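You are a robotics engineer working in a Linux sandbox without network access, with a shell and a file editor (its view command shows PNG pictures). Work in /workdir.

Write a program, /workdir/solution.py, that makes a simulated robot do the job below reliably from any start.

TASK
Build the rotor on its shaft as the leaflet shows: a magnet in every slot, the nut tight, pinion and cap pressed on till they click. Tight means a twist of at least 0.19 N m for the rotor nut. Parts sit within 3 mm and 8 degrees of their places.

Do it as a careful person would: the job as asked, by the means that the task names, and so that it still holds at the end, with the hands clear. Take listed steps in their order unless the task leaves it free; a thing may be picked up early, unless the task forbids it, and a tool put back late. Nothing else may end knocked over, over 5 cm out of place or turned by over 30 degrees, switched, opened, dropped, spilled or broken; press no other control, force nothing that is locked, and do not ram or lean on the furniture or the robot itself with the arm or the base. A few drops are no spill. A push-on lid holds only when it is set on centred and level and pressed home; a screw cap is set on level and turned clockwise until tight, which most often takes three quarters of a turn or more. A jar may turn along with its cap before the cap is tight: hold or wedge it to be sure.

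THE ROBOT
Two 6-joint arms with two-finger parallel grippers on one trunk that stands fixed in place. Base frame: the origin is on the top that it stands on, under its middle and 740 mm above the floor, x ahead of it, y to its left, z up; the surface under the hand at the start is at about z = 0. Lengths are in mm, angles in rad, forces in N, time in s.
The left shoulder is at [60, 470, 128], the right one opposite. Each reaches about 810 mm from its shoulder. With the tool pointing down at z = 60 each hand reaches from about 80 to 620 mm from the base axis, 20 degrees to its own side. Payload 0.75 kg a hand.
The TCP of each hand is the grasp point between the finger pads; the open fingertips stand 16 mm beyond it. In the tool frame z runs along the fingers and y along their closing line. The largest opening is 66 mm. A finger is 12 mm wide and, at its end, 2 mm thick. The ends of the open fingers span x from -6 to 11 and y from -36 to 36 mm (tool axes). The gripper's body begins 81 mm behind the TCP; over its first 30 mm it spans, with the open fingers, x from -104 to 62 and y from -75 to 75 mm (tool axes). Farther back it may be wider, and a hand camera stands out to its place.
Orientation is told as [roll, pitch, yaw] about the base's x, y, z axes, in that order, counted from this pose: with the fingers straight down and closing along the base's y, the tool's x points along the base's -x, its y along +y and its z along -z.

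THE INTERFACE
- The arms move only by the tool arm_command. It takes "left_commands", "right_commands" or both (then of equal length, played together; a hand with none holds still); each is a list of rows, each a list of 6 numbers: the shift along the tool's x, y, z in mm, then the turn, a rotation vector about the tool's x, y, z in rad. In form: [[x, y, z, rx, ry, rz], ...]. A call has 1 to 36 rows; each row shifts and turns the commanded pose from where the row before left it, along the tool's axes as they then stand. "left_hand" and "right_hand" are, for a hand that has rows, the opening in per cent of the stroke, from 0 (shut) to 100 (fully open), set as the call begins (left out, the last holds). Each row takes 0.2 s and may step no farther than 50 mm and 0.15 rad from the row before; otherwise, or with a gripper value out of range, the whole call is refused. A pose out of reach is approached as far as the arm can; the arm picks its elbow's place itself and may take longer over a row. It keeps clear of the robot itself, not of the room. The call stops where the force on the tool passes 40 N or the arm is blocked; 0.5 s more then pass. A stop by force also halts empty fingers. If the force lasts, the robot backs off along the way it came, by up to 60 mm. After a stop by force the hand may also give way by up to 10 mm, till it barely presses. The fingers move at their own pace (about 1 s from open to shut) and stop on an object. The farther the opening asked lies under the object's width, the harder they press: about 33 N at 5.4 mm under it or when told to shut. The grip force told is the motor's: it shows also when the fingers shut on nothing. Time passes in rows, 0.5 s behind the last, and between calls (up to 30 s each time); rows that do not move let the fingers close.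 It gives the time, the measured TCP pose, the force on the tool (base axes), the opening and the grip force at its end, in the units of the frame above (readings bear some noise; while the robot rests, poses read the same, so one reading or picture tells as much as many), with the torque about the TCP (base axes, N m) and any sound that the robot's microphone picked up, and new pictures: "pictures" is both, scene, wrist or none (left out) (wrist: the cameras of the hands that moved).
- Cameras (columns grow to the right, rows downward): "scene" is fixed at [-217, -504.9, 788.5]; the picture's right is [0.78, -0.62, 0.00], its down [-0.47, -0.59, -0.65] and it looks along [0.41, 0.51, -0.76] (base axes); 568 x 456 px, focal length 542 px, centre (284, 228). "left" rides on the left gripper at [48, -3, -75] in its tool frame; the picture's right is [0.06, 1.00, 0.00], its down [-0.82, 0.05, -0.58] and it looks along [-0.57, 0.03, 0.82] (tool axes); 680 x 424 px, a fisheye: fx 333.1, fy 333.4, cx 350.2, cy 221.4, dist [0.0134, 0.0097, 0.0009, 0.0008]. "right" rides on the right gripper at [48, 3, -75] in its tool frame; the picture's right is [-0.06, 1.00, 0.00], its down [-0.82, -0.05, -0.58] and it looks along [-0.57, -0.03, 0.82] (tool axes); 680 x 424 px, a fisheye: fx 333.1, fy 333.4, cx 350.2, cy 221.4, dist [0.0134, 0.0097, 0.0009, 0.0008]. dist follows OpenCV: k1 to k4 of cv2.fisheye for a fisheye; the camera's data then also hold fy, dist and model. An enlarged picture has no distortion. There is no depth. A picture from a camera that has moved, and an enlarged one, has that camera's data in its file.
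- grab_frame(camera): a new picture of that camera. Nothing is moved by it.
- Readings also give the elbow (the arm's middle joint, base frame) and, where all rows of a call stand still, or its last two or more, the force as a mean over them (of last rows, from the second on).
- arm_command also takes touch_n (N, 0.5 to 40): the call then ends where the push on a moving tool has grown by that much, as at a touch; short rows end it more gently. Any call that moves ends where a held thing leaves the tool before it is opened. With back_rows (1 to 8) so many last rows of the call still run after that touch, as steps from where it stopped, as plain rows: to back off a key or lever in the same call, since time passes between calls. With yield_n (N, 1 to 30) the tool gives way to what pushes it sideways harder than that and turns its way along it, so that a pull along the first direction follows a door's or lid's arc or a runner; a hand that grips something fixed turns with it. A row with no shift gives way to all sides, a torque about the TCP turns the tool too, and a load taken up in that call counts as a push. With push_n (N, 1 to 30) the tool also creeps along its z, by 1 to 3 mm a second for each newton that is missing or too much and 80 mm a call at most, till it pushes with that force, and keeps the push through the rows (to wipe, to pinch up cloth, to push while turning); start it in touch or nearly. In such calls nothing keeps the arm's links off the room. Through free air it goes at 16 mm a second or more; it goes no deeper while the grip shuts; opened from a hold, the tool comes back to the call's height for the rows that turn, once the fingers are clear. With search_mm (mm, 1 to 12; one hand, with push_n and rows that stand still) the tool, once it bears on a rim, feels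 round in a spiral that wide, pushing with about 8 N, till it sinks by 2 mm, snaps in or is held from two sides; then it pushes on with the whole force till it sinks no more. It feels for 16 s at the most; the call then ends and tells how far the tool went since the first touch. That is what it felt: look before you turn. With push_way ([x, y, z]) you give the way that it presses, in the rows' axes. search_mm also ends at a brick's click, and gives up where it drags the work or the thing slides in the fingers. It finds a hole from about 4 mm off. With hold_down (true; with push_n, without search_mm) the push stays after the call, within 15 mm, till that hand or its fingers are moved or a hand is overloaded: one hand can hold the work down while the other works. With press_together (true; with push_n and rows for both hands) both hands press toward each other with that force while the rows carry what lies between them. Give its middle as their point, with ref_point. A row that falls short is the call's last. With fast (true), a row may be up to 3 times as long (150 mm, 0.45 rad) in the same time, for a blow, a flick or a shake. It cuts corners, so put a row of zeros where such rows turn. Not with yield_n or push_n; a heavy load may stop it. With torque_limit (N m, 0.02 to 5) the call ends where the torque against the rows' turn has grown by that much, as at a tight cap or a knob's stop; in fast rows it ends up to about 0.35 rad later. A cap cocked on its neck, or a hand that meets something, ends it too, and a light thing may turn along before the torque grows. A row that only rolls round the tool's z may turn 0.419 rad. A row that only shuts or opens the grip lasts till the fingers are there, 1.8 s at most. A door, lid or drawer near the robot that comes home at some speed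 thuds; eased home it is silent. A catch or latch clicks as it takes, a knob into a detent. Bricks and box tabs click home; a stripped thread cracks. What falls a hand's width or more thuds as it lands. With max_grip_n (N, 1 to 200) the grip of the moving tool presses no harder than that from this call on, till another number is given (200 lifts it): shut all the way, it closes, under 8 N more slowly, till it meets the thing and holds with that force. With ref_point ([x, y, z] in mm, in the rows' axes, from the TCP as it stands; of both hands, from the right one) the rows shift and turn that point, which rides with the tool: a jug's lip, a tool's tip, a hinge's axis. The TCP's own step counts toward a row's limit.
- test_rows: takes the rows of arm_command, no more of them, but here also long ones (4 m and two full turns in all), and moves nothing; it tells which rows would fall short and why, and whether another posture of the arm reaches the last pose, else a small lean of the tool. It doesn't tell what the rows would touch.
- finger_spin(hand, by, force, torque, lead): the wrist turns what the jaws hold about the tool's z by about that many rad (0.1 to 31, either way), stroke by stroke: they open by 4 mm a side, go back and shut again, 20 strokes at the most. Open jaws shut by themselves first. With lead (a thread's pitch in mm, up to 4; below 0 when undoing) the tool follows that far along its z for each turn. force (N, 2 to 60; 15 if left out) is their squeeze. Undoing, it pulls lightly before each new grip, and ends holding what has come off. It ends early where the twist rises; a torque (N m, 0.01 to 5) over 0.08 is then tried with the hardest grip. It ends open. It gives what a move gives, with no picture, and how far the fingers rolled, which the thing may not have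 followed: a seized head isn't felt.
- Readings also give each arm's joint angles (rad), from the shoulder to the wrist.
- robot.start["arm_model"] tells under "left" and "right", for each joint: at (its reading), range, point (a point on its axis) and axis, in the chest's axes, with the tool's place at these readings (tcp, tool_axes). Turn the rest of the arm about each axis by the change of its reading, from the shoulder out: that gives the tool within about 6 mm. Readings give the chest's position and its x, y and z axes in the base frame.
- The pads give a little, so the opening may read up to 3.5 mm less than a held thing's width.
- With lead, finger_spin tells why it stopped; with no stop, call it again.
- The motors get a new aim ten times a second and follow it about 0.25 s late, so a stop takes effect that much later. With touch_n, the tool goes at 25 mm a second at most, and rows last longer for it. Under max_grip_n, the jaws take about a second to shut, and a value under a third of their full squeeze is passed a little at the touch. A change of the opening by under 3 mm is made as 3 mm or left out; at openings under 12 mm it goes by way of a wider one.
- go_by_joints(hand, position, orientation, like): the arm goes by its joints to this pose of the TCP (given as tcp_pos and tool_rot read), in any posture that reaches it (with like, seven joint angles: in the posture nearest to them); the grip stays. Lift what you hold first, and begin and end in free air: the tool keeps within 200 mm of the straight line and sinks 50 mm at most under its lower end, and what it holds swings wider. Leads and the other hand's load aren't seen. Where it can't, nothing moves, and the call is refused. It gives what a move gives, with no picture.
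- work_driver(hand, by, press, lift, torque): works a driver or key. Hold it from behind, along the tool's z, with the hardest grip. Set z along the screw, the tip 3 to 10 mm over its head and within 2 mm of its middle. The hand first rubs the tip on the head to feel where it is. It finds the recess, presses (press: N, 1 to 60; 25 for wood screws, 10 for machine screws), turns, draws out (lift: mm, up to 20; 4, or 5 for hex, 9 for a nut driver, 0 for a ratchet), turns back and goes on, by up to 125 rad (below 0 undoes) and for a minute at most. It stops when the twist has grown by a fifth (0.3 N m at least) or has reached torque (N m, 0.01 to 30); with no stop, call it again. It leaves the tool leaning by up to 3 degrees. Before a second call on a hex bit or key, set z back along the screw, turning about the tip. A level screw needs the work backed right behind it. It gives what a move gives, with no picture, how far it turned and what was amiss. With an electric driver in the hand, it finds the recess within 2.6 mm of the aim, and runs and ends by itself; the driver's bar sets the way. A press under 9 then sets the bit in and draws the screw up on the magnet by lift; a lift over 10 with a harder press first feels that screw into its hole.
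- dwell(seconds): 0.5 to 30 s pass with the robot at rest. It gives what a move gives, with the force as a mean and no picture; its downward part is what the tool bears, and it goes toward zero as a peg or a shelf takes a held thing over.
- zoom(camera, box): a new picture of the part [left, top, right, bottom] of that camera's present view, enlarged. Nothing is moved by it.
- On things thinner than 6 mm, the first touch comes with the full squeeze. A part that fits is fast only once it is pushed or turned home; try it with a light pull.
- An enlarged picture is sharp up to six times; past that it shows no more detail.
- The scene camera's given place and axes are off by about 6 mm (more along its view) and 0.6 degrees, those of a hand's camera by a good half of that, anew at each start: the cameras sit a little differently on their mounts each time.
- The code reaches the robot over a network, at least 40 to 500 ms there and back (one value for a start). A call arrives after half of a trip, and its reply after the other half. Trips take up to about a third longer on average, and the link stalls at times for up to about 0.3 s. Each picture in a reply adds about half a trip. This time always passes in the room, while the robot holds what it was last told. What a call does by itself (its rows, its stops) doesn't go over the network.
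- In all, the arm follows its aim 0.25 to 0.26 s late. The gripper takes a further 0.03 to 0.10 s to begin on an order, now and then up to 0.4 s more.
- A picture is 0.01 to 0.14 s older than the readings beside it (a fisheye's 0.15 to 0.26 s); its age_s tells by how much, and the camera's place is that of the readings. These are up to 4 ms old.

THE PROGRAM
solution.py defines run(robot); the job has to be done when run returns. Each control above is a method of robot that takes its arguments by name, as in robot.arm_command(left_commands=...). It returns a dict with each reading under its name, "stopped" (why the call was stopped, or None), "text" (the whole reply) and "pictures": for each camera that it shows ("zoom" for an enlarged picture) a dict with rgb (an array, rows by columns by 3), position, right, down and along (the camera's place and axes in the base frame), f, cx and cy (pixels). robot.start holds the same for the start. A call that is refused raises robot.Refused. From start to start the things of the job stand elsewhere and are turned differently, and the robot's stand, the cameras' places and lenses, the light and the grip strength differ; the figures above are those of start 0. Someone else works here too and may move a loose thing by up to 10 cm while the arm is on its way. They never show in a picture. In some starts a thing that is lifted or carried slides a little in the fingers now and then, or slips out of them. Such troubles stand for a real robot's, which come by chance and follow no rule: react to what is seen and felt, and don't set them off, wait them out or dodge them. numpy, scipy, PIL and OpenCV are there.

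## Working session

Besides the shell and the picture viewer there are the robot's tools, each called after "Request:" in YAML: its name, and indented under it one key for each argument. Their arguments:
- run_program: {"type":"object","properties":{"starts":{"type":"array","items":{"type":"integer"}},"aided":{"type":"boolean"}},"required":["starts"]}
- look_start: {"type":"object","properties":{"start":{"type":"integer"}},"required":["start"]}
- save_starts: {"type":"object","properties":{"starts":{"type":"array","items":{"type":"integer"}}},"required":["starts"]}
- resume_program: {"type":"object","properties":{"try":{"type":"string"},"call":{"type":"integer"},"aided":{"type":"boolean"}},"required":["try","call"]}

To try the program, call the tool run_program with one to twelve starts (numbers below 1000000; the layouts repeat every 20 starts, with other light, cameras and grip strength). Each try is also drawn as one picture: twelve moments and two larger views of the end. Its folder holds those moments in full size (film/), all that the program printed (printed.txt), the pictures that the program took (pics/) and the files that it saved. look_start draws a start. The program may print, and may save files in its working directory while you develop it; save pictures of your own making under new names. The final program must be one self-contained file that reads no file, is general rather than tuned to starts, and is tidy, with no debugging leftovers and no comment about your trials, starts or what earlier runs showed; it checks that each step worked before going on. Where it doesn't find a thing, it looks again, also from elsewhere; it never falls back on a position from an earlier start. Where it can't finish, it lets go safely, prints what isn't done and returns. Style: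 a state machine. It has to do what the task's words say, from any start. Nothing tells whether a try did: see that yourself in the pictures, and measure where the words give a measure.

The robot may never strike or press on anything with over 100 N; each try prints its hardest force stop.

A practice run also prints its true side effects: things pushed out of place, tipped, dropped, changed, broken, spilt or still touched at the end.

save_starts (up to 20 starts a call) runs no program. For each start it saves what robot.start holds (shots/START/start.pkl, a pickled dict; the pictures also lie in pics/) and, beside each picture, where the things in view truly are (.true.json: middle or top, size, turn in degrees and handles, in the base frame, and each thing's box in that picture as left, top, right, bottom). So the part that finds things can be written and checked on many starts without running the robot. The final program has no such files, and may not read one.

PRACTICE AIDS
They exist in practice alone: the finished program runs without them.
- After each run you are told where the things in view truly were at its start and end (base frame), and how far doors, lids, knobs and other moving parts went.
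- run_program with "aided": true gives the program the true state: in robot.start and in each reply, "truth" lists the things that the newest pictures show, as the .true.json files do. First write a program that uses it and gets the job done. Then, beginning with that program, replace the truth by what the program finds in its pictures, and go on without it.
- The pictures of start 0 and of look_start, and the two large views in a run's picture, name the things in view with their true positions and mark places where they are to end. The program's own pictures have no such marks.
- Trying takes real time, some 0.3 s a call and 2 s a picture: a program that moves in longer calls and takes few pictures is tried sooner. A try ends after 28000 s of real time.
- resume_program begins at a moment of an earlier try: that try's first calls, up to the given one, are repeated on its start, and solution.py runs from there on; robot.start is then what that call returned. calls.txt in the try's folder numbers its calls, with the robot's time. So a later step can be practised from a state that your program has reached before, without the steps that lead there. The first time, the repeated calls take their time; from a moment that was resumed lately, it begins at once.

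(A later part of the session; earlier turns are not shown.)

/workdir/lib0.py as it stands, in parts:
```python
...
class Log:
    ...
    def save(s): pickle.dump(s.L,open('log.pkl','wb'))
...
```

```bash
cd /workdir; grep -n "^def \|^class \|    def " solution.py | sed 's/(.*//' | sed 's/ *def / /' | tr '\n' ';' | cut -c1-4500; echo; grep -n "grab_frame" solution.py
```

```text
16:class Trouble;22: rot;26: rotvec;30: frame;38: upright;42: pitched;46: raised;50: slid;55: inv;59: apply;63: nudge;68: between;74: wrap;78: yaw_of;83: norm;87: best;102:class Chain:;105: __init__;115: motion;126: pose;129: solve;142: posture;153: room;157: line;169:class Drive:;172: __init__;180: read;191: aim;199: anchor;209: command;219: send;233: follow;249: settle;269: wound;273: twist;283: press;291: dipped;300: arc;307: stroke;313: outline;318: oblong;323: moved;327: seen_from;331: around;335: keyed_bore;341:class Shape:;349: __init__;355: shown;368: within;408: fingers;418: finger_bodies;428:class Picture:;431: __init__;441: project;450: cover;455: sample;459: sees;462: flatten;476: edge_maps;491: match;526: edge_offsets;544:class Fit:;552: __init__;575: compare;600:class Eye;603: __init__;609: forget;613: loosen;617: hand;621: camera;624: develop;631: sight;637: measure;683: colours;695:class BenchMap:;698: __init__;711: share;718: find;732: places;737: mask;743: patches;748: largest;754: tray;772: clearance;785: drum;790:class Arm;793: __init__;801: posture;808: facing;813: comfort;821: reaches;828: route;834: move;838: go;841: travel;864: park;867: set_fingers;870: unfingered;875: look;885: glance;891: find_fingertips;940: turns;948:class Work:;951: __init__;959: done;963: step;967: part;970: stack;975: top;978: safe_height;982: posts;993: all_posts;999: rotors;1017: seat;1024: load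;1031: behind_shaft;1035: gripping;1040: hand_over_seat;1046: best_fit;1061: best_grip;1075: failures;1079: best_view;1090: best_pinch;1104: clearing;1112: use;1120: travel;1125: look;1147: look_at_fixture;1157: look_at_core;1169: look_at_seat;1172: look_at_fitted;1199: look_at_fallen;1211: lock_on;1220: calibrate;1239: key_brightness;1249: scan;1257: chart;1289: promise;1296: pinch;1301: flip;1307: hovering;1324:class Job;1327: __init__;1334: run;1346: count;1353: in_vain;1358: pinched;1371: set_down;1381: lay_in_clearing;1387: regrip_nut;1412: prepare;1431: choose;1446: survey;1455: find;1484: fetch;1513: sweep;1530: right;1552: pick;1570: carry;1587: shift;1592: enter;1616: lower;1649: screw;1660: tighten;1673: inspect;1710: press;1728: recover;1752: put_back;1765: give_up;1773: finish;1779: run;

887:        picture = self.unfingered(self.develop(self.robot.grab_frame(camera=self.side)["pictures"][self.side]))
```

```bash
cd /workdir; sed -n '/^class Job/,$p' solution.py | wc -l; tail -330 solution.py
```

```text
457
        self.use(side)
        self.chart(self.scan(LINES[(self.tries[side] - 1) % len(LINES)]))
        return "choose"

    def find(self):
        """Look at the part from above, till the hand stands as it will take it."""
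        arm, part, place = self.arm, self.part, self.spot.place
        self.duds.append(place[:2, 3])
        astray = self.tries["survey"] and self.spot.pocket is None and not part.stub
        reach, turn = (9, 0.15) if self.step.kind == "magnet" else (18, np.pi)
        shape, least = (LOOSE_MAGNET, 0.75) if self.step.kind == "magnet" else (part.shape, 0.6)
        for looks in range(4):
            self.place, self.grip = place, self.best_grip(place, looks and part.fits == KEYED)
            if self.grip is None:
                return "fetch" if astray else self.in_vain()
            hover = hovering(self.grip, place, part)
            step = between(arm.hand(), hover)
            if looks and norm(step[:2]) < 10 and norm(step[3:]) < 0.35:
                break
            if looks and norm(step[3:]) < 0.6:
                arm.go(hover)
            else:
                self.travel(hover, opening=part.opening)
            picture = arm.look(drum(place, part.shape.radius + reach, 0, part.shape.height))
            place = arm.measure(picture, shape, BENCH, place, [reach, reach, 0.4, 0.003, 0.003, 0.2],
                                reach, turn, FINE_SCALES, least)
            if place is None:
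                return "fetch" if astray else self.in_vain()
            place = upright(*place[:2, 3], self.spot.place[2, 3], yaw_of(place))
            reach, turn = 6, 0.1
        self.spots = [spot for spot in self.spots if norm(spot.place[:2, 3] - place[:2, 3]) > 20]
        return "pick"

    def fetch(self):
        """Look for a part that has fallen anyhow, and lay it flat in a clearing."""
        arm, view = self.arm, self.best_view(self.spot.place)
        if view is None:
            return self.in_vain()
        self.travel(view, opening=66)
        found = self.look_at_fallen(self.spot.place, 18, LEVEL + TILTED)
        hand = found and self.best_pinch(*found)
        if hand is None:
            return self.in_vain()
        place, shape = found
        self.travel(raised(hand, 30), opening=self.part.opening)
        closer = arm.measure(arm.look(drum(place, shape.radius + 9, 0, shape.height)), shape, BENCH, place,
                             [4, 4, 3, 0.05, 0.05, 0.05], 5, 0, FINE_SCALES, learn=False)
        if closer is not None:
            hand, place = frame((closer - place)[:3, 3]) @ hand, closer
        if not self.pinched(hand):
            self.count("pinch", "the fingers miss the fallen %s")
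            self.mishaps.append(hand)
            arm.anchor()
            return "fetch"
        if shape in (LOOSE_MAGNET, SIDELONG_MAGNET):
            self.place = self.clearing()
            self.set_down(raised(flip(self.place)[0], 8))
        else:
            held = inv(arm.hand()) @ upright(*place[:3, 3], yaw_of(place))
            self.lay_in_clearing(held, np.pi if shape is FLAT_MAGNET else np.pi / 3)
        return "right"

    def sweep(self):
        """Close the fingers over one slot after the other, to catch a magnet that has fallen on the core."""
        arm = self.arm
        for turn in turns(np.pi / 3):
            slot = raised(arm.fixture @ turn @ inv(arm.fixture) @ self.seat(), MAGNET.height + 2.7)
            hands = [pinch(slot @ side, 0) for side in turns(np.pi)]
            hand = max(hands, key=lambda hand: arm.comfort([hand], 50, np.array(POLE, float)))
            self.travel(raised(hand, 24), opening=50)
            if self.pinched(hand):
                self.place = self.clearing()
                self.set_down(raised(flip(self.place)[0], 12))
                return "right"
            arm.set_fingers(50)
        self.travel(self.hand_over_seat(10, self.fit, self.part.grip), opening=self.part.opening)
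        self.at_seat, self.proud = False, 0.0
        return "inspect"

    def right(self):
        """Look at the part in the clearing. Take a flat magnet with a leaning hand, and roll that till it stands."""
        arm = self.arm
        self.count("right", "the fallen %s cannot be set right")
        self.travel(arm.facing(*self.place[:2, 3], LOOK_HEIGHT + 20, arm.joints[ROLL]), opening=66)
        found = self.look_at_fallen(self.place, 22, LEVEL)
        if found is None:
            return "survey"
        place = upright(*found[0][:2, 3], 0, yaw_of(found[0]))
        self.spot = Spot(self.step.kind, arm.side, place, 1.0)
        if found[1] not in (FLAT_MAGNET, SIDELONG_MAGNET):
            return "find"
        skew = wrap(yaw_of(place) - yaw_of(self.place), np.pi)
        if abs(skew) > 0.4 or found[1] is SIDELONG_MAGNET:
            return "fetch"
        take, put = flip(upright(*place[:3, 3], yaw_of(self.place) + skew))
        self.travel(raised(take, 20), opening=30)
        if not self.pinched(take):
            raise Trouble("the fingers missed the flat magnet")
        self.set_down(raised(put @ inv(take) @ raised(take, (arm.hand() - take)[2, 3]), -1.5))
        return "right"

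    def pick(self):
        """Take the part and see how it lies in the fingers."""
        arm, part, place, hand = self.arm, self.part, self.place, self.grip
        arm.go(raised(hand, part.shape.height + part.grip[2, 3] + 8), hand, step=12)
        if arm.hand()[2, 3] > hand[2, 3] + 5:
            raise Trouble("the fingers met something beside the %s" % self.step.kind)
        arm.settle(arm.posture(hand), 0.7, 1.0)
        arm.set_fingers(0)
        if not self.gripping():
            raise Trouble("the fingers missed the %s" % self.step.kind)
        self.held = inv(arm.hand()) @ place
        self.held[1, 3] = 0
        arm.weight = part.weight
        arm.go(raised(arm.hand(), 25), step=8)
        self.look()
        self.emptied.add(self.spot.pocket)
        return "carry"

    def carry(self):
        """Bring the part next to its seat and look at both."""
        if self.part.fits == KEYED and self.held[2, 2] < np.cos(0.15) and self.tries["right"] < 3:
            return "shift"
        self.fit = self.best_fit(self.held)[1]
        if self.step.kind == "magnet":
            self.travel(self.hand_over_seat(22, self.fit, self.held))
        else:
            aside = self.part.shape.radius + 8 + 12 * (self.tries["unseen"] % 3)
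            self.travel(self.hand_over_seat(14, self.fit, self.held, aside))
        if self.look_at_seat() is None:
            self.tries["unseen"] += 1
            self.arm.loosen(0.015)
            self.look_at_fixture(15)
            raise Trouble("the seat of the %s does not show" % self.step.kind)
        return "enter"

    def shift(self):
        """Lay down a disc that sits askew in the fingers, to take it afresh with the hand upright."""
        self.lay_in_clearing(self.held, np.pi / 3)
        return "right"

    def enter(self):
        """Line the part up over its seat and dip it in."""
        arm, kind = self.arm, self.step.kind
        shift = frame((*SHIFTS[self.tries["miss"] % len(SHIFTS)], 0))
        goal = self.hand_over_seat(0, self.fit, self.held) @ shift
        for _ in range(3):
            hover = arm.dipped(arm.posture(goal), -21 if kind == "magnet" else -6)
            if norm(arm.hand(hover)[:3, 3] - arm.hand()[:3, 3]) > 4:
                arm.move(arm.chain.line(arm.joints, hover, 10))
            arm.settle(hover, 0.35, 2.5)
            self.look_at_seat()
            goal = self.hand_over_seat(0, self.fit, self.held) @ shift
            gap = arm.hand()[2, 3] - goal[2, 3]
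            if np.abs(between(goal, arm.hand(arm.dipped(arm.joints, gap)))[:2]).max() < 0.6:
                break
        self.at_seat, self.proud = True, 0.0
        depths = (-gap / 2, -1, 2, 5, 9 + 1.2 * arm.weight)
        arm.move([arm.dipped(arm.joints, gap + depth) for depth in depths], free=False)
        if goal[2, 3] - arm.hand()[2, 3] > (0.6 if kind == "bearing" else 3.5):
            return "lower"
        arm.move([arm.dipped(arm.joints, -gap - 2)], free=False)
        self.count("miss", "the %s does not enter")
        return "enter" if kind == "magnet" else "carry"

    def lower(self):
        """Slide the part down as far as the fingers can take it, and let go of it."""
        arm, step, part = self.arm, self.step, self.part
        if step.kind == "magnet":  # the magnet draws the core toward the middle of its play on the key
            self.core = upright(*self.core[:3, 3], yaw_of(self.core) / 2)
        seated = self.hand_over_seat(step.seat - step.mouth - part.stub, self.fit, self.held)
        if part.fits == KEYED:
            for yaw in (0, 0.04, -0.04, 0, 0.08, -0.08):
                goal = raised(seated, KEY_TOP - 7 - step.seat) @ upright(0, 0, 0, yaw)
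                arm.go(goal, step=6, free=False)
                if arm.hand()[2, 3] < goal[2, 3] + 3:
                    break
                arm.go(raised(goal, 9), step=6, free=False)
            else:
                raise Trouble("the %s does not pass the key" % step.kind)
            if step.seat < KEY_TOP - 8:
                arm.go(seated @ upright(0, 0, 0, yaw), step=6, free=False)
        elif step.kind == "magnet":
            arm.go(raised(seated, step.mouth + 3.5 - seated[2, 3]), step=6, free=False)
        elif step.kind == "bearing":
            arm.press(arm.route([raised(seated, step.mouth - 4 - step.seat)], 2), 8)
        elif step.kind != "nut":
            arm.go(seated, step=4, free=False)
        if not self.gripping():
            raise Trouble("the %s has left the fingers" % step.kind)
        self.proud = (arm.hand() @ self.held)[2, 3] - step.seat
        self.held, arm.weight = None, 0.0
        if step.kind == "nut":
            return "screw"
        arm.set_fingers(part.opening)
        self.proud *= step.kind != "magnet"
        return "inspect"

    def screw(self):
        """Turn the nut by one stroke, the last of its way slowly, till it resists."""
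        arm = self.arm
        if self.count("stroke", "the %s does not get tight"):
            self.regrip_nut()
        stroke = max(ROLL_END - arm.wound(), 0)
        quick = np.clip((self.proud - 0.8) * 2 * np.pi / PITCH, 0, stroke)
        if arm.twist(quick, torque_limit=0.3) and arm.twist(stroke - quick, 0.06, torque_limit=0.2):
            return "screw"
        return "tighten" if "torque grew" in arm.text and self.proud < 2.5 else "screw"

    def tighten(self):
        """Twist the seated nut in small steps, till it has borne the full torque."""
        arm, torques = self.arm, []
        while len(torques) < 14 and np.sum(np.greater(torques, TIGHT)) < 2 and arm.twist(0.015):
            torques.append(arm.torque)
        if np.sum(np.greater(torques, TIGHT - 0.06)) < 2 or not self.gripping():
            return "screw"
        print("The nut is tightened with %.2f N m." % max(torques))
        arm.anchor()
        arm.set_fingers(self.part.opening)
        self.tries["tight"], self.proud = 1, 0.0
        return "inspect"

    def inspect(self):
        """See how the part sits, and say what it still needs."""
        arm, step = self.arm, self.step
        view = upright(*self.seat()[:2, 3], step.seat + self.proud + self.part.shape.height + 15, yaw_of(arm.hand()))
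        rise = max(view[2, 3] - arm.hand()[2, 3], 0)
        arm.go(raised(arm.hand(), rise), step=10)
        if not arm.reaches(*raised(view, 5)[:3, 3]):
            arm = self.use(next(side for side in self.arms if side != arm.side))
            view = arm.facing(*self.seat()[:2, 3], view[2, 3])
            self.travel(view)
            self.look_at_fixture()
        place = self.look_at_fitted(self.proud)
        for shift, proud in ((6, 0), (0, self.proud), (10, (step.mouth - step.seat) / 2), (3, step.mouth - step.seat)):
            if place is None:
                arm.go(raised(view, max(self.top() + 8 - view[2, 3], proud)) @ frame((shift, 0, 0)), step=10)
                place = self.look_at_fitted(proud)
        if place is None or place[2, 3] < step.seat - 3:
            unswept, self.at_seat = self.at_seat, False
            if step.kind == "magnet" and unswept:
                return "sweep"
            raise Trouble("the %s is not on its seat" % step.kind)
        self.proud = place[2, 3] - step.seat
        if step.kind == "nut" and (self.proud > 1.5 or not self.tries["tight"]):
            self.tries["stroke"] += 1
            return "screw"
        clicked = step.kind in CLICKING and arm.clicks > 0
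        unheard = step.kind in CLICKING and not clicked and self.tries["press"] < len(FORCES)
        firm = clicked or self.tries["press"] > 2
        if unheard or self.proud > (2.5 if firm else 2.0 if step.kind in ("magnet", "nut") else 1.0):
            return "press"
        if step.kind in CLICKING:
            print("The %s is pressed on; %s click was heard." % (step.kind, "its" if clicked else "no"))
        self.yaws.append(yaw_of(place))
        self.tries.clear()
        self.duds.clear()
        return "choose"

    def press(self):
        """Press on the part with the fingertips, harder each time."""
        arm = self.arm
        force = FORCES[min(self.count("press", "the %s does not go home"), len(FORCES) - 1)]
        opening, height = self.part.push
        home = upright(*self.seat()[:2, 3], self.step.seat + height, yaw_of(arm.hand())) @ frame((3.3, 0, 0))
        over = raised(home, max(self.proud, 0) + 4)
        clear = raised(home, max(self.top() + 6 - home[2, 3], self.proud + self.part.shape.height - height + 8))
        arm.go(clear, step=10, opening=opening)
        arm.settle(arm.posture(clear), 0.6, 2)
        arm.go(over, step=6)
        arm.settle(arm.posture(over), 0.6, 2)
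        path = arm.route([home], 2)
        arm.move(path[:2], free=False)
        arm.press(path[1:], force)
        self.proud = max(arm.hand()[2, 3] - home[2, 3], 0)
        return "inspect"

    def recover(self):
        """Take the load off the arm, get clear, and go on from where the part now is."""
        arm = self.arm
        if arm is None:
            return "prepare"
        arm.anchor()
        if len(self.ready) < len(self.arms):
            return "prepare"
        if self.done == len(STEPS):
            return "finish"
        self.mishaps.append(arm.hand())
        if arm.chain.room(arm.joints) < 0.05:
            arm.follow([np.clip(arm.joints, *(arm.chain.limits + [0.1, -0.1]).T)], free=False)
        if self.held is not None and self.gripping():
            arm.go(raised(arm.hand(), max(self.safe_height() - arm.hand()[2, 3], 5)), step=8, free=False)
            self.at_seat = False
            return "carry" if self.tries["trouble"] % 3 else "put_back"
        if self.held is not None:
            self.at_seat, self.proud = norm((arm.hand() - arm.fixture)[:2, 3]) < 55, 0.0
        self.held, arm.weight = None, 0.0
        if arm.width < self.part.opening - 3:
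            arm.set_fingers(self.part.opening)
        return "inspect" if self.at_seat else "survey"

    def put_back(self):
        """Set the part in the fingers down where it came from."""
        arm = self.arm
        hand = self.place @ inv(self.held)
        self.travel(raised(hand, 20))
        arm.settle(arm.posture(raised(hand, 20)), 0.5)
        arm.go(hand, step=4, free=False)
        self.held, arm.weight = None, 0.0
        arm.set_fingers(self.part.opening)
        self.emptied.discard(self.spot.pocket)
        self.spots.append(self.spot._replace(place=self.place))
        return "choose"

    def give_up(self):
        """Let go of what is in the fingers."""
        self.arm.anchor()
        if self.held is not None and self.gripping():
            self.put_back()
        self.arm.set_fingers(self.part.opening)
        return "finish"

    def finish(self):
        """Get the hand clear."""
        self.arm.park(self.safe_height(), self.posts())
        self.arm.set_fingers(66)


def run(robot):
    Job(robot).run()
```

```bash
cd /workdir; cat > sheet.py <<'E'
import sys,glob,os
from PIL import Image, ImageDraw
def sheet(d,out,lo=0,hi=9999,w=125,cols=14):
    fs=[f for f in sorted(glob.glob(d+'/pics/*.png')) if lo<=int(os.path.basename(f)[:3])<=hi]
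    h=w
    rows=(len(fs)+cols-1)//cols
    M=Image.new('RGB',(w*cols,h*rows))
    for j,f in enumerate(fs):
        im=Image.open(f).convert('RGB'); im.thumbnail((w,h),Image.LANCZOS)
        ImageDraw.Draw(im).text((2,2),os.path.basename(f)[:3],fill=(255,255,0))
        M.paste(im,((j%cols)*w,(j//cols)*h))
    M.save(out)
a=sys.argv
sheet(a[1],a[2],*map(int,a[3:]))
E
python3 sheet.py runs/062_start158 /tmp/a.png 40 9999; python3 sheet.py runs/062_start152 /tmp/b.png 40 9999
```

```text
(no output)
```

View /tmp/a.png

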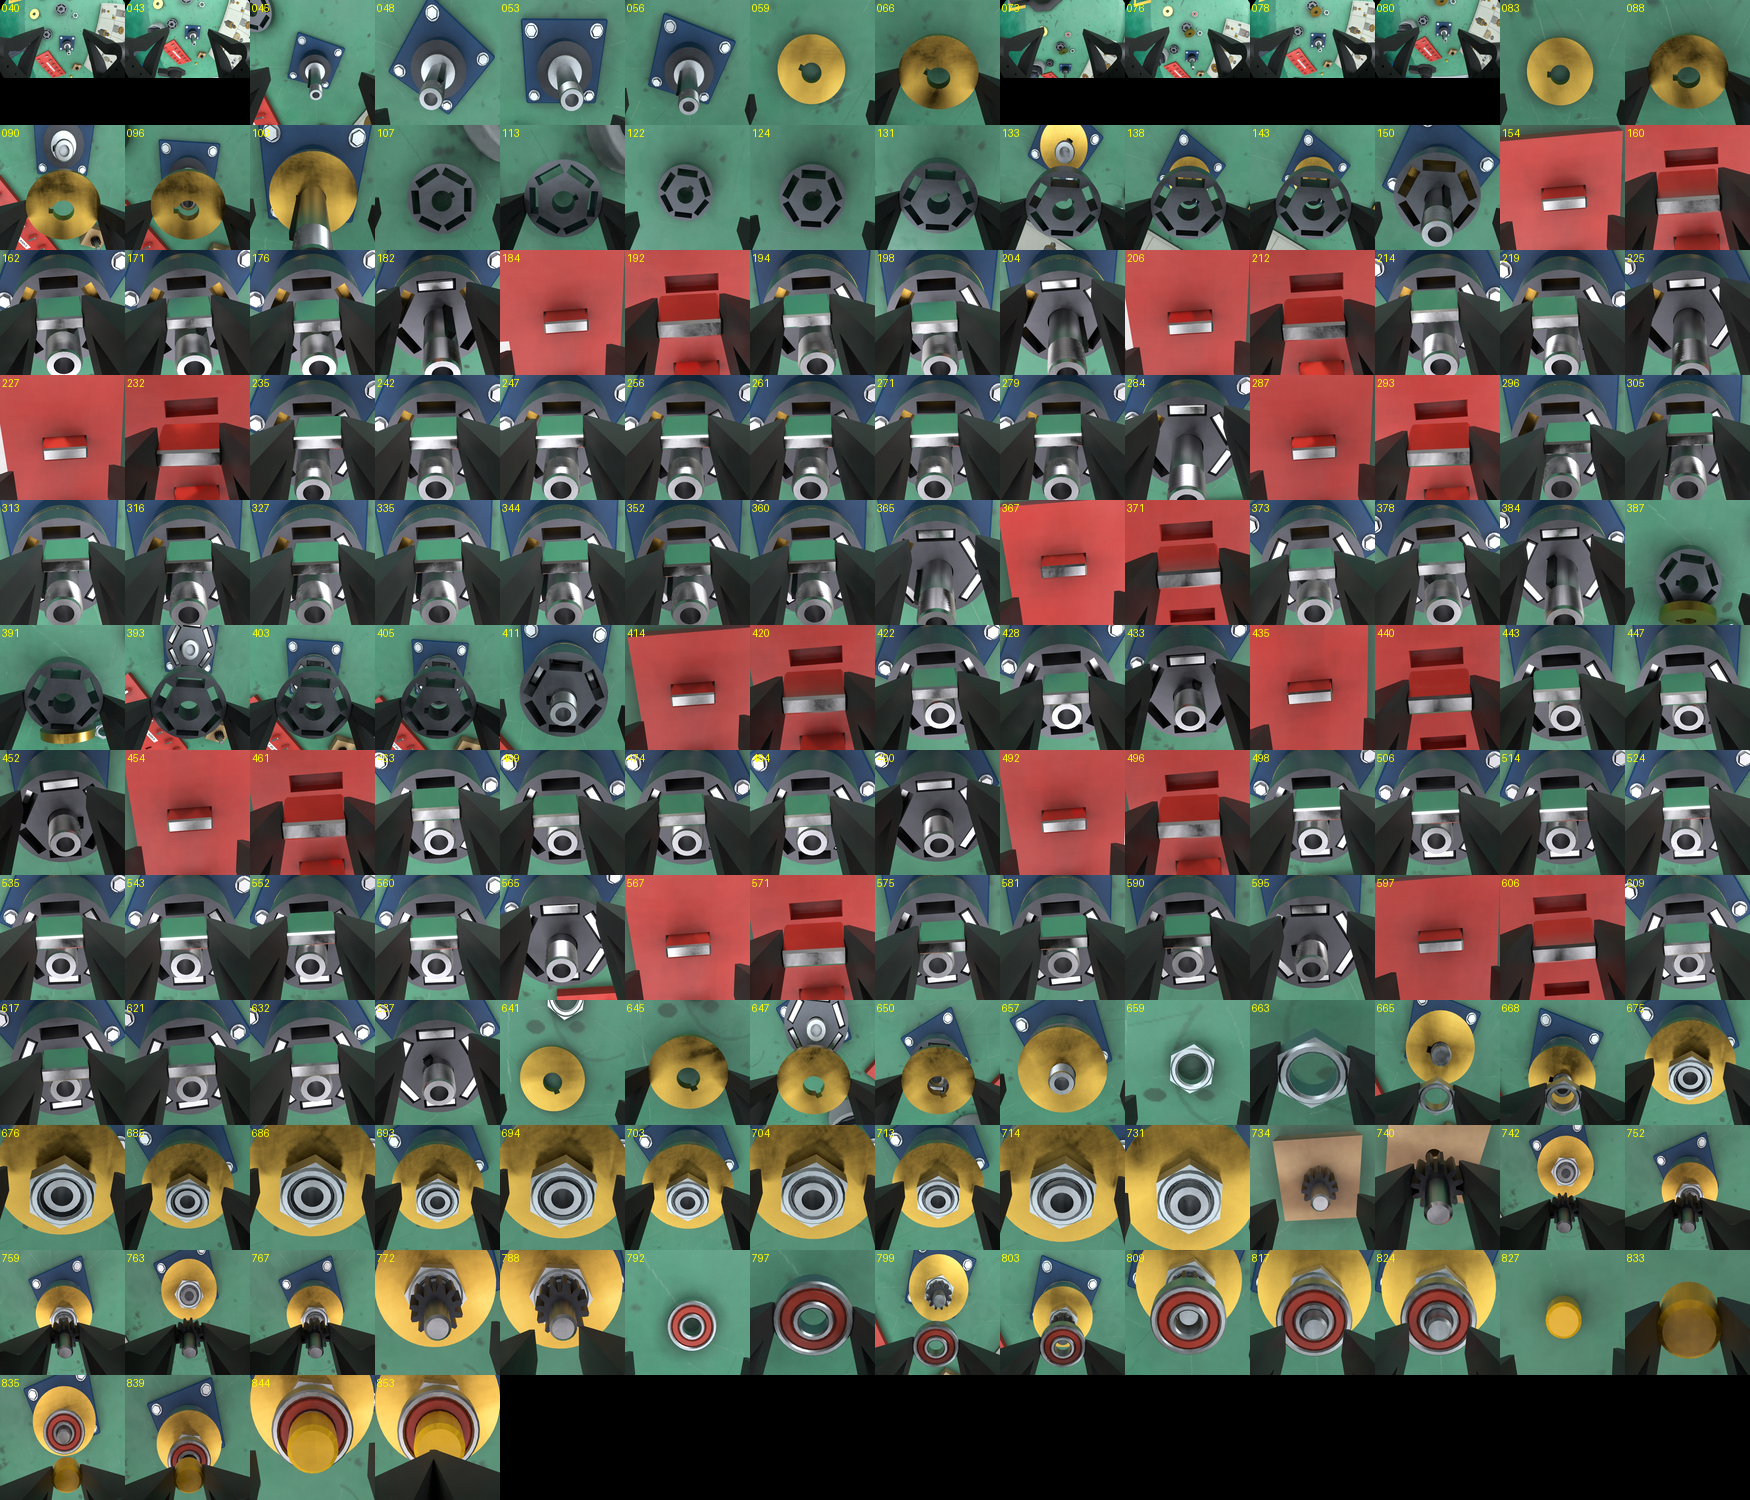

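View /tmp/b.png

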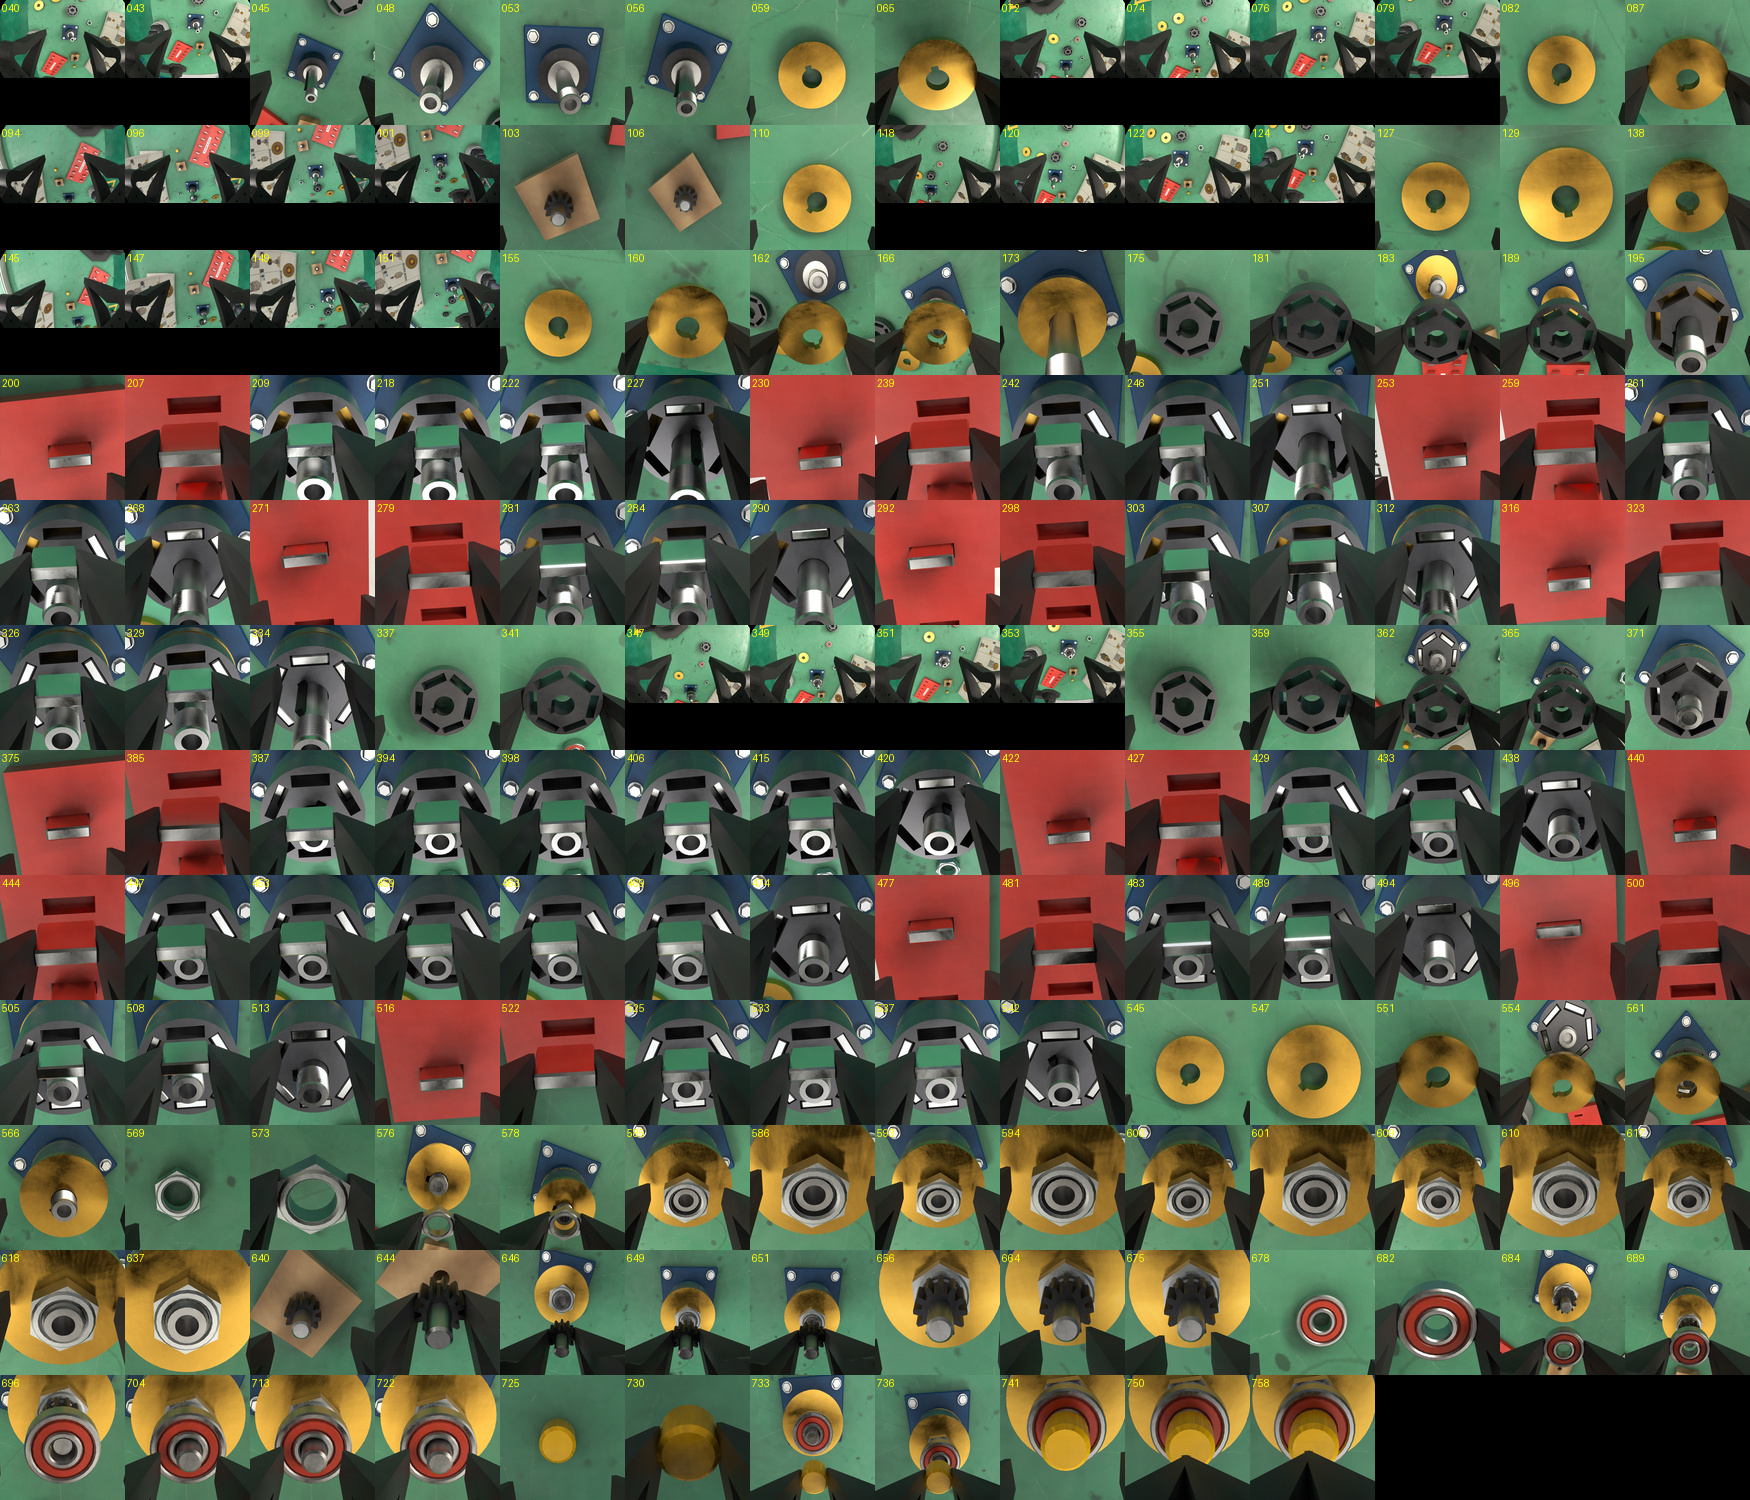

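```bash
cd /workdir; python3 - <<'E'
import glob,os
from PIL import Image, ImageDraw
rows=[]
for s in range(148,160):
    fs=sorted(glob.glob(f'runs/062_start{s}/pics/*.png'))
    fs=[f for f in fs if int(os.path.basename(f)[:3])>0]
    wide=[i for i,f in enumerate(fs) if 'zoom' not in f]
    starts=wide[8::4]
    print(s,[os.path.basename(fs[i])[:3] for i in starts])
    if s in (152,158): continue
    for i in starts:
        rows.append((s,fs[i-4:i+1]+fs[i+3:i+8]))
w=175
M=Image.new('RGB',(w*10,w*len(rows)))
for r,(s,fs) in enumerate(rows):
    for j,f in enumerate(fs):
        im=Image.open(f).convert('RGB'); im.thumbnail((w,w),Image.LANCZOS)
        ImageDraw.Draw(im).text((2,2),f'{s}:'+os.path.basename(f)[:3],fill=(255,255,0))
        M.paste(im,(j*w,r*w))
M.save('/tmp/a.png')
E
```

```text
148 []
149 []
150 ['214']
151 []
152 ['072', '094', '118', '145', '347']
153 []
154 ['256']
155 ['407', '571']
156 ['460']
157 []
158 ['073']
159 []
```

View /tmp/a.png

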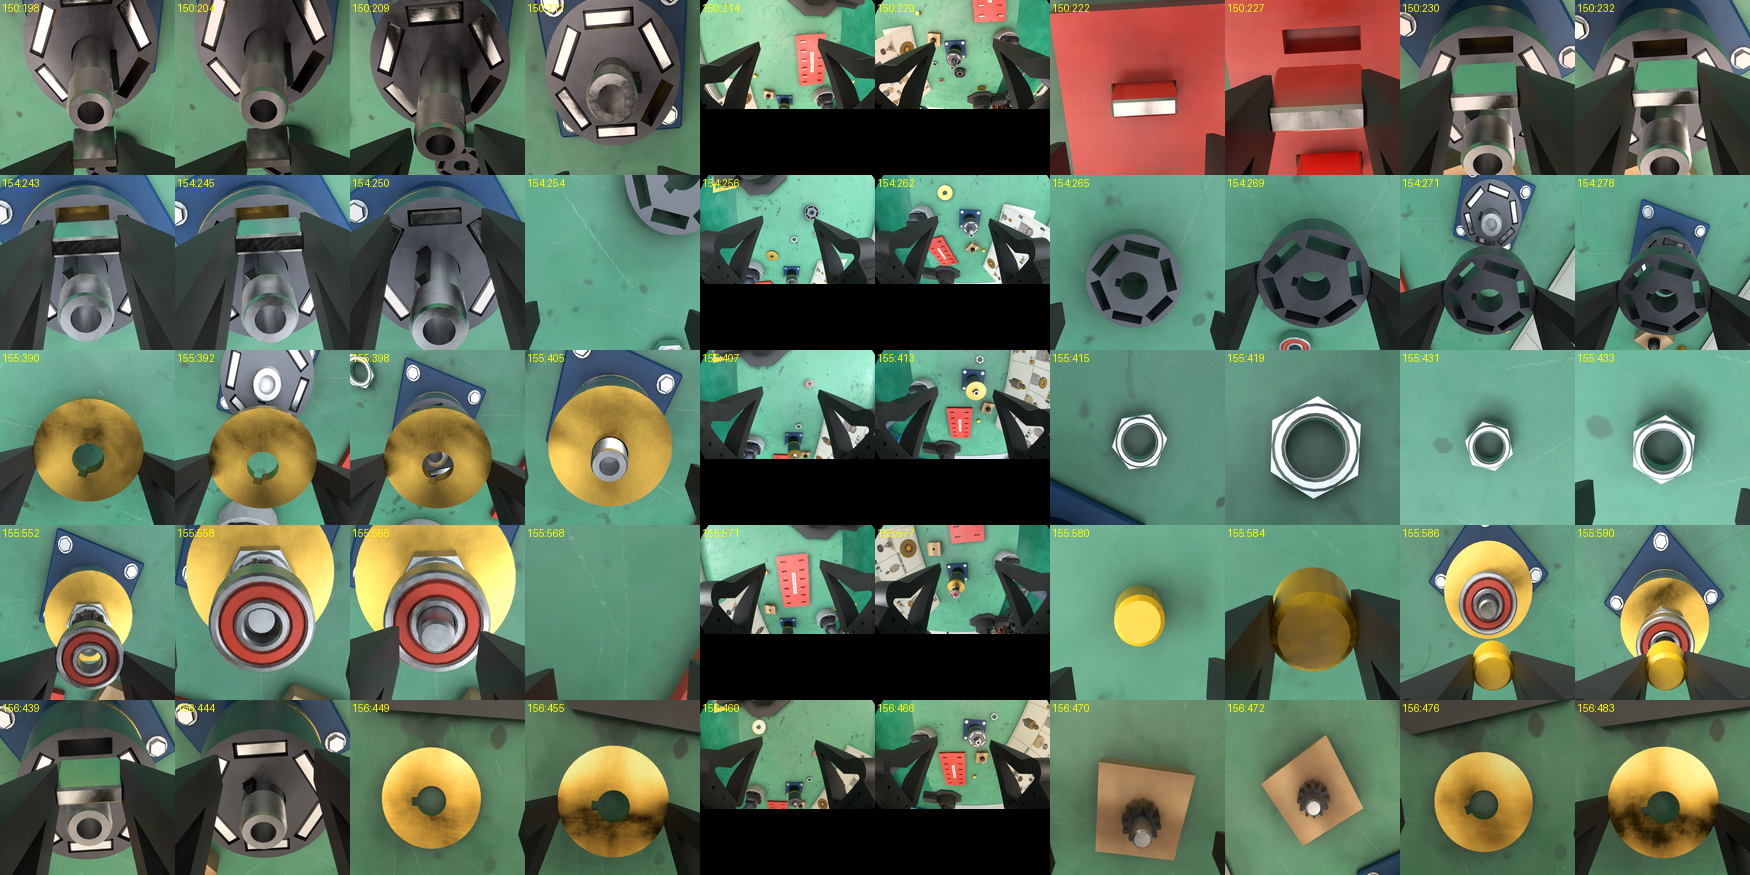

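```bash
cd /workdir; python3 sheet.py runs/062_start150 /tmp/a.png 172 245 290 6; sed -n 44,75p runs/062_start152/calls.txt | tr '\n' ';'; echo; sed -n 44,70p runs/062_start158/calls.txt | tr '\n' ';'; echo; sed -n 1120,1146p solution.py; sed -n 219,232p solution.py; sed -n 1334,1346p solution.py
```

```text
44 103.1 s arm_command;45 104.8 s arm_command;46 106.5 s arm_command;47 109.0 s arm_command;48 109.1 s zoom;49 111.5 s arm_command;50 112.4 s go_by_joints;51 114.0 s arm_command;52 119.3 s arm_command;53 119.4 s grab_frame;54 122.0 s arm_command;55 122.1 s grab_frame;56 125.0 s arm_command;57 125.1 s grab_frame;58 127.5 s arm_command;59 127.6 s grab_frame;60 134.5 s arm_command;61 134.7 s zoom;62 138.4 s arm_command;63 139.9 s arm_command;64 142.4 s arm_command;65 142.5 s zoom;66 145.3 s arm_command;67 146.2 s go_by_joints;68 147.8 s arm_command;69 155.1 s arm_command;70 158.2 s arm_command;71 158.3 s grab_frame;72 160.8 s arm_command;73 161.0 s grab_frame;74 163.9 s arm_command;75 164.0 s grab_frame;
44 104.6 s arm_command;45 106.2 s arm_command;46 107.9 s arm_command;47 109.4 s arm_command;48 111.8 s arm_command;49 111.9 s zoom;50 116.5 s arm_command;51 117.3 s go_by_joints;52 118.9 s arm_command;53 122.8 s arm_command;54 122.9 s grab_frame;55 125.4 s arm_command;56 125.5 s grab_frame;57 128.4 s arm_command;58 128.4 s grab_frame;59 130.7 s arm_command;60 130.8 s grab_frame;61 136.9 s arm_command;62 137.0 s zoom;63 141.1 s arm_command;64 142.8 s arm_command;65 145.2 s arm_command;66 145.3 s zoom;67 152.7 s arm_command;68 152.8 s zoom;69 155.6 s arm_command;70 157.2 s arm_command;
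    def travel(self, goal, opening=None):
        self.arm.travel(goal, self.safe_height(), self.posts(), opening)

    # ------------------------------------------------------------ looking at the rotor

    def look(self, points=()):
        """A picture of these points. The part in the fingers is measured in it, then left out of it."""
        arm, part = self.arm, self.part
        if self.held is None:
            return arm.look(points)
        if not self.gripping():
            raise Trouble("the %s is not in the fingers" % self.step.kind)
        small = self.step.kind == "magnet"
        picture = arm.look([*points, *apply(arm.hand(), self.load() * [1.3, 1.3, 1])], fingers_too=small)
        if small and len(points) and self.behind_shaft(arm.hand()):
            picture.cover(apply(inv(arm.camera()), drum(arm.fixture, 9, STACK_TOP, SHAFT_TOP)))
        held = arm.measure(picture, part.shape, HELD, self.held, STEADY, 3, 0, FINE_SCALES, 0.72)
        for tilt, least in ((0, 0.7), (0.2, 0.7), (-0.2, 0.7), (0.4, 0.7), (-0.4, 0.7), (0, 0.55)):
            if held is None:
                guess = frame((-3, 0, 4)) @ pitched(np.eye(4), tilt) @ frame((3, 0, -4)) @ self.held
                held = arm.measure(picture, part.shape, HELD, guess, SLID, 7, 0.15, SCALES, least)
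        if held is None:
            raise Trouble("the %s does not show in the fingers" % self.step.kind)
        self.held = held
        picture.cover(apply(inv(arm.mount), self.load()))
        return arm.unfingered(picture)

    def send(self, orders, **options):
        """Command a list of joint angles, one for each row."""
        if self.order is None:
            self.anchor()
        rows = []
        for joints in orders:
            pose = self.chain.pose(joints) @ inv(TIPS)
            step = between(self.order, pose)
            for left in range(int(max(norm(step[:3]) / 48, norm(step[3:]) / 0.145)) + 1, 0, -1):
                row = between(self.order, pose) / left
                rows.append([*np.round(row[:3], 1).tolist(), *np.round(row[3:], 4).tolist()])
                self.order = self.order @ nudge(rows[-1])
        return all(self.command(part.tolist(), **options) for part in np.array_split(rows, -(-len(rows) // 36)))

    def run(self, state="prepare"):
        while state:
            try:
                state = getattr(self, state)()
            except Exception as trouble:
                self.reason = str(trouble)
                self.tries["trouble"] += 1
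                worn_out = any(self.tries[what] > limit for what, limit in PATIENCE.items())
                state = {"give_up": "finish", "finish": None}.get(state, "give_up" if worn_out else "recover")
        if self.done < len(STEPS):
            print("Not done (%s): %s" % (self.reason, ", ".join(step.kind for step in STEPS[self.done:])))

    def count(self, what, complaint):
```

View /tmp/a.png

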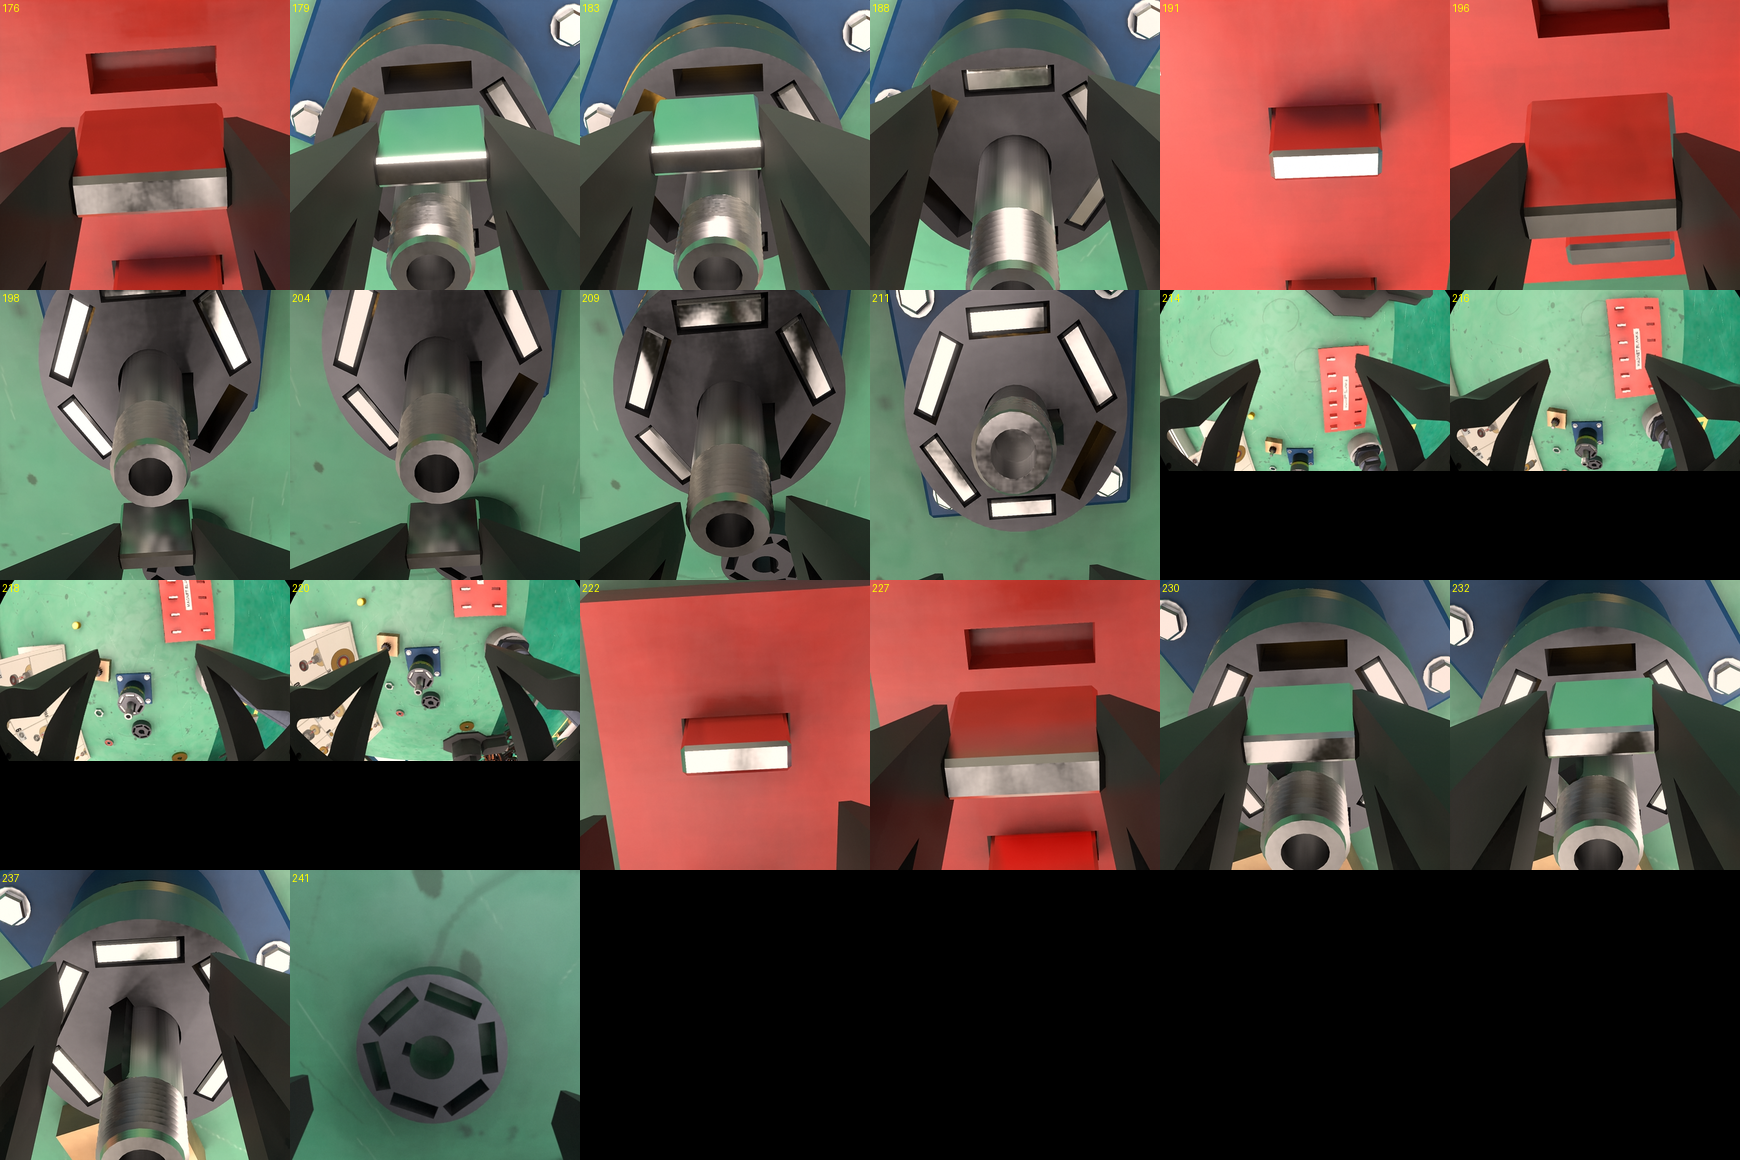

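```bash
cd /workdir; cmp solution.py bak/final_062.py && cat > solution.py <<'E'
def run(robot):
    print(robot.start["stopped"])
    print(robot.start["text"][:900])
E
python3 - <<'E'
for s in (152,156,158):
    L=[l.split() for l in open(f'/workdir/runs/062_start{s}/calls.txt')]
    print(s,[(int(L[i-1][0]),L[i-2][3]) for i,l in enumerate(L) if l[3]=='go_by_joints' and i>20 and L[i-2][3]=='zoom'])
E
```

```text
152 [(49, 'zoom'), (66, 'zoom'), (110, 'zoom'), (296, 'zoom')]
156 [(405, 'zoom')]
158 [(50, 'zoom')]
```

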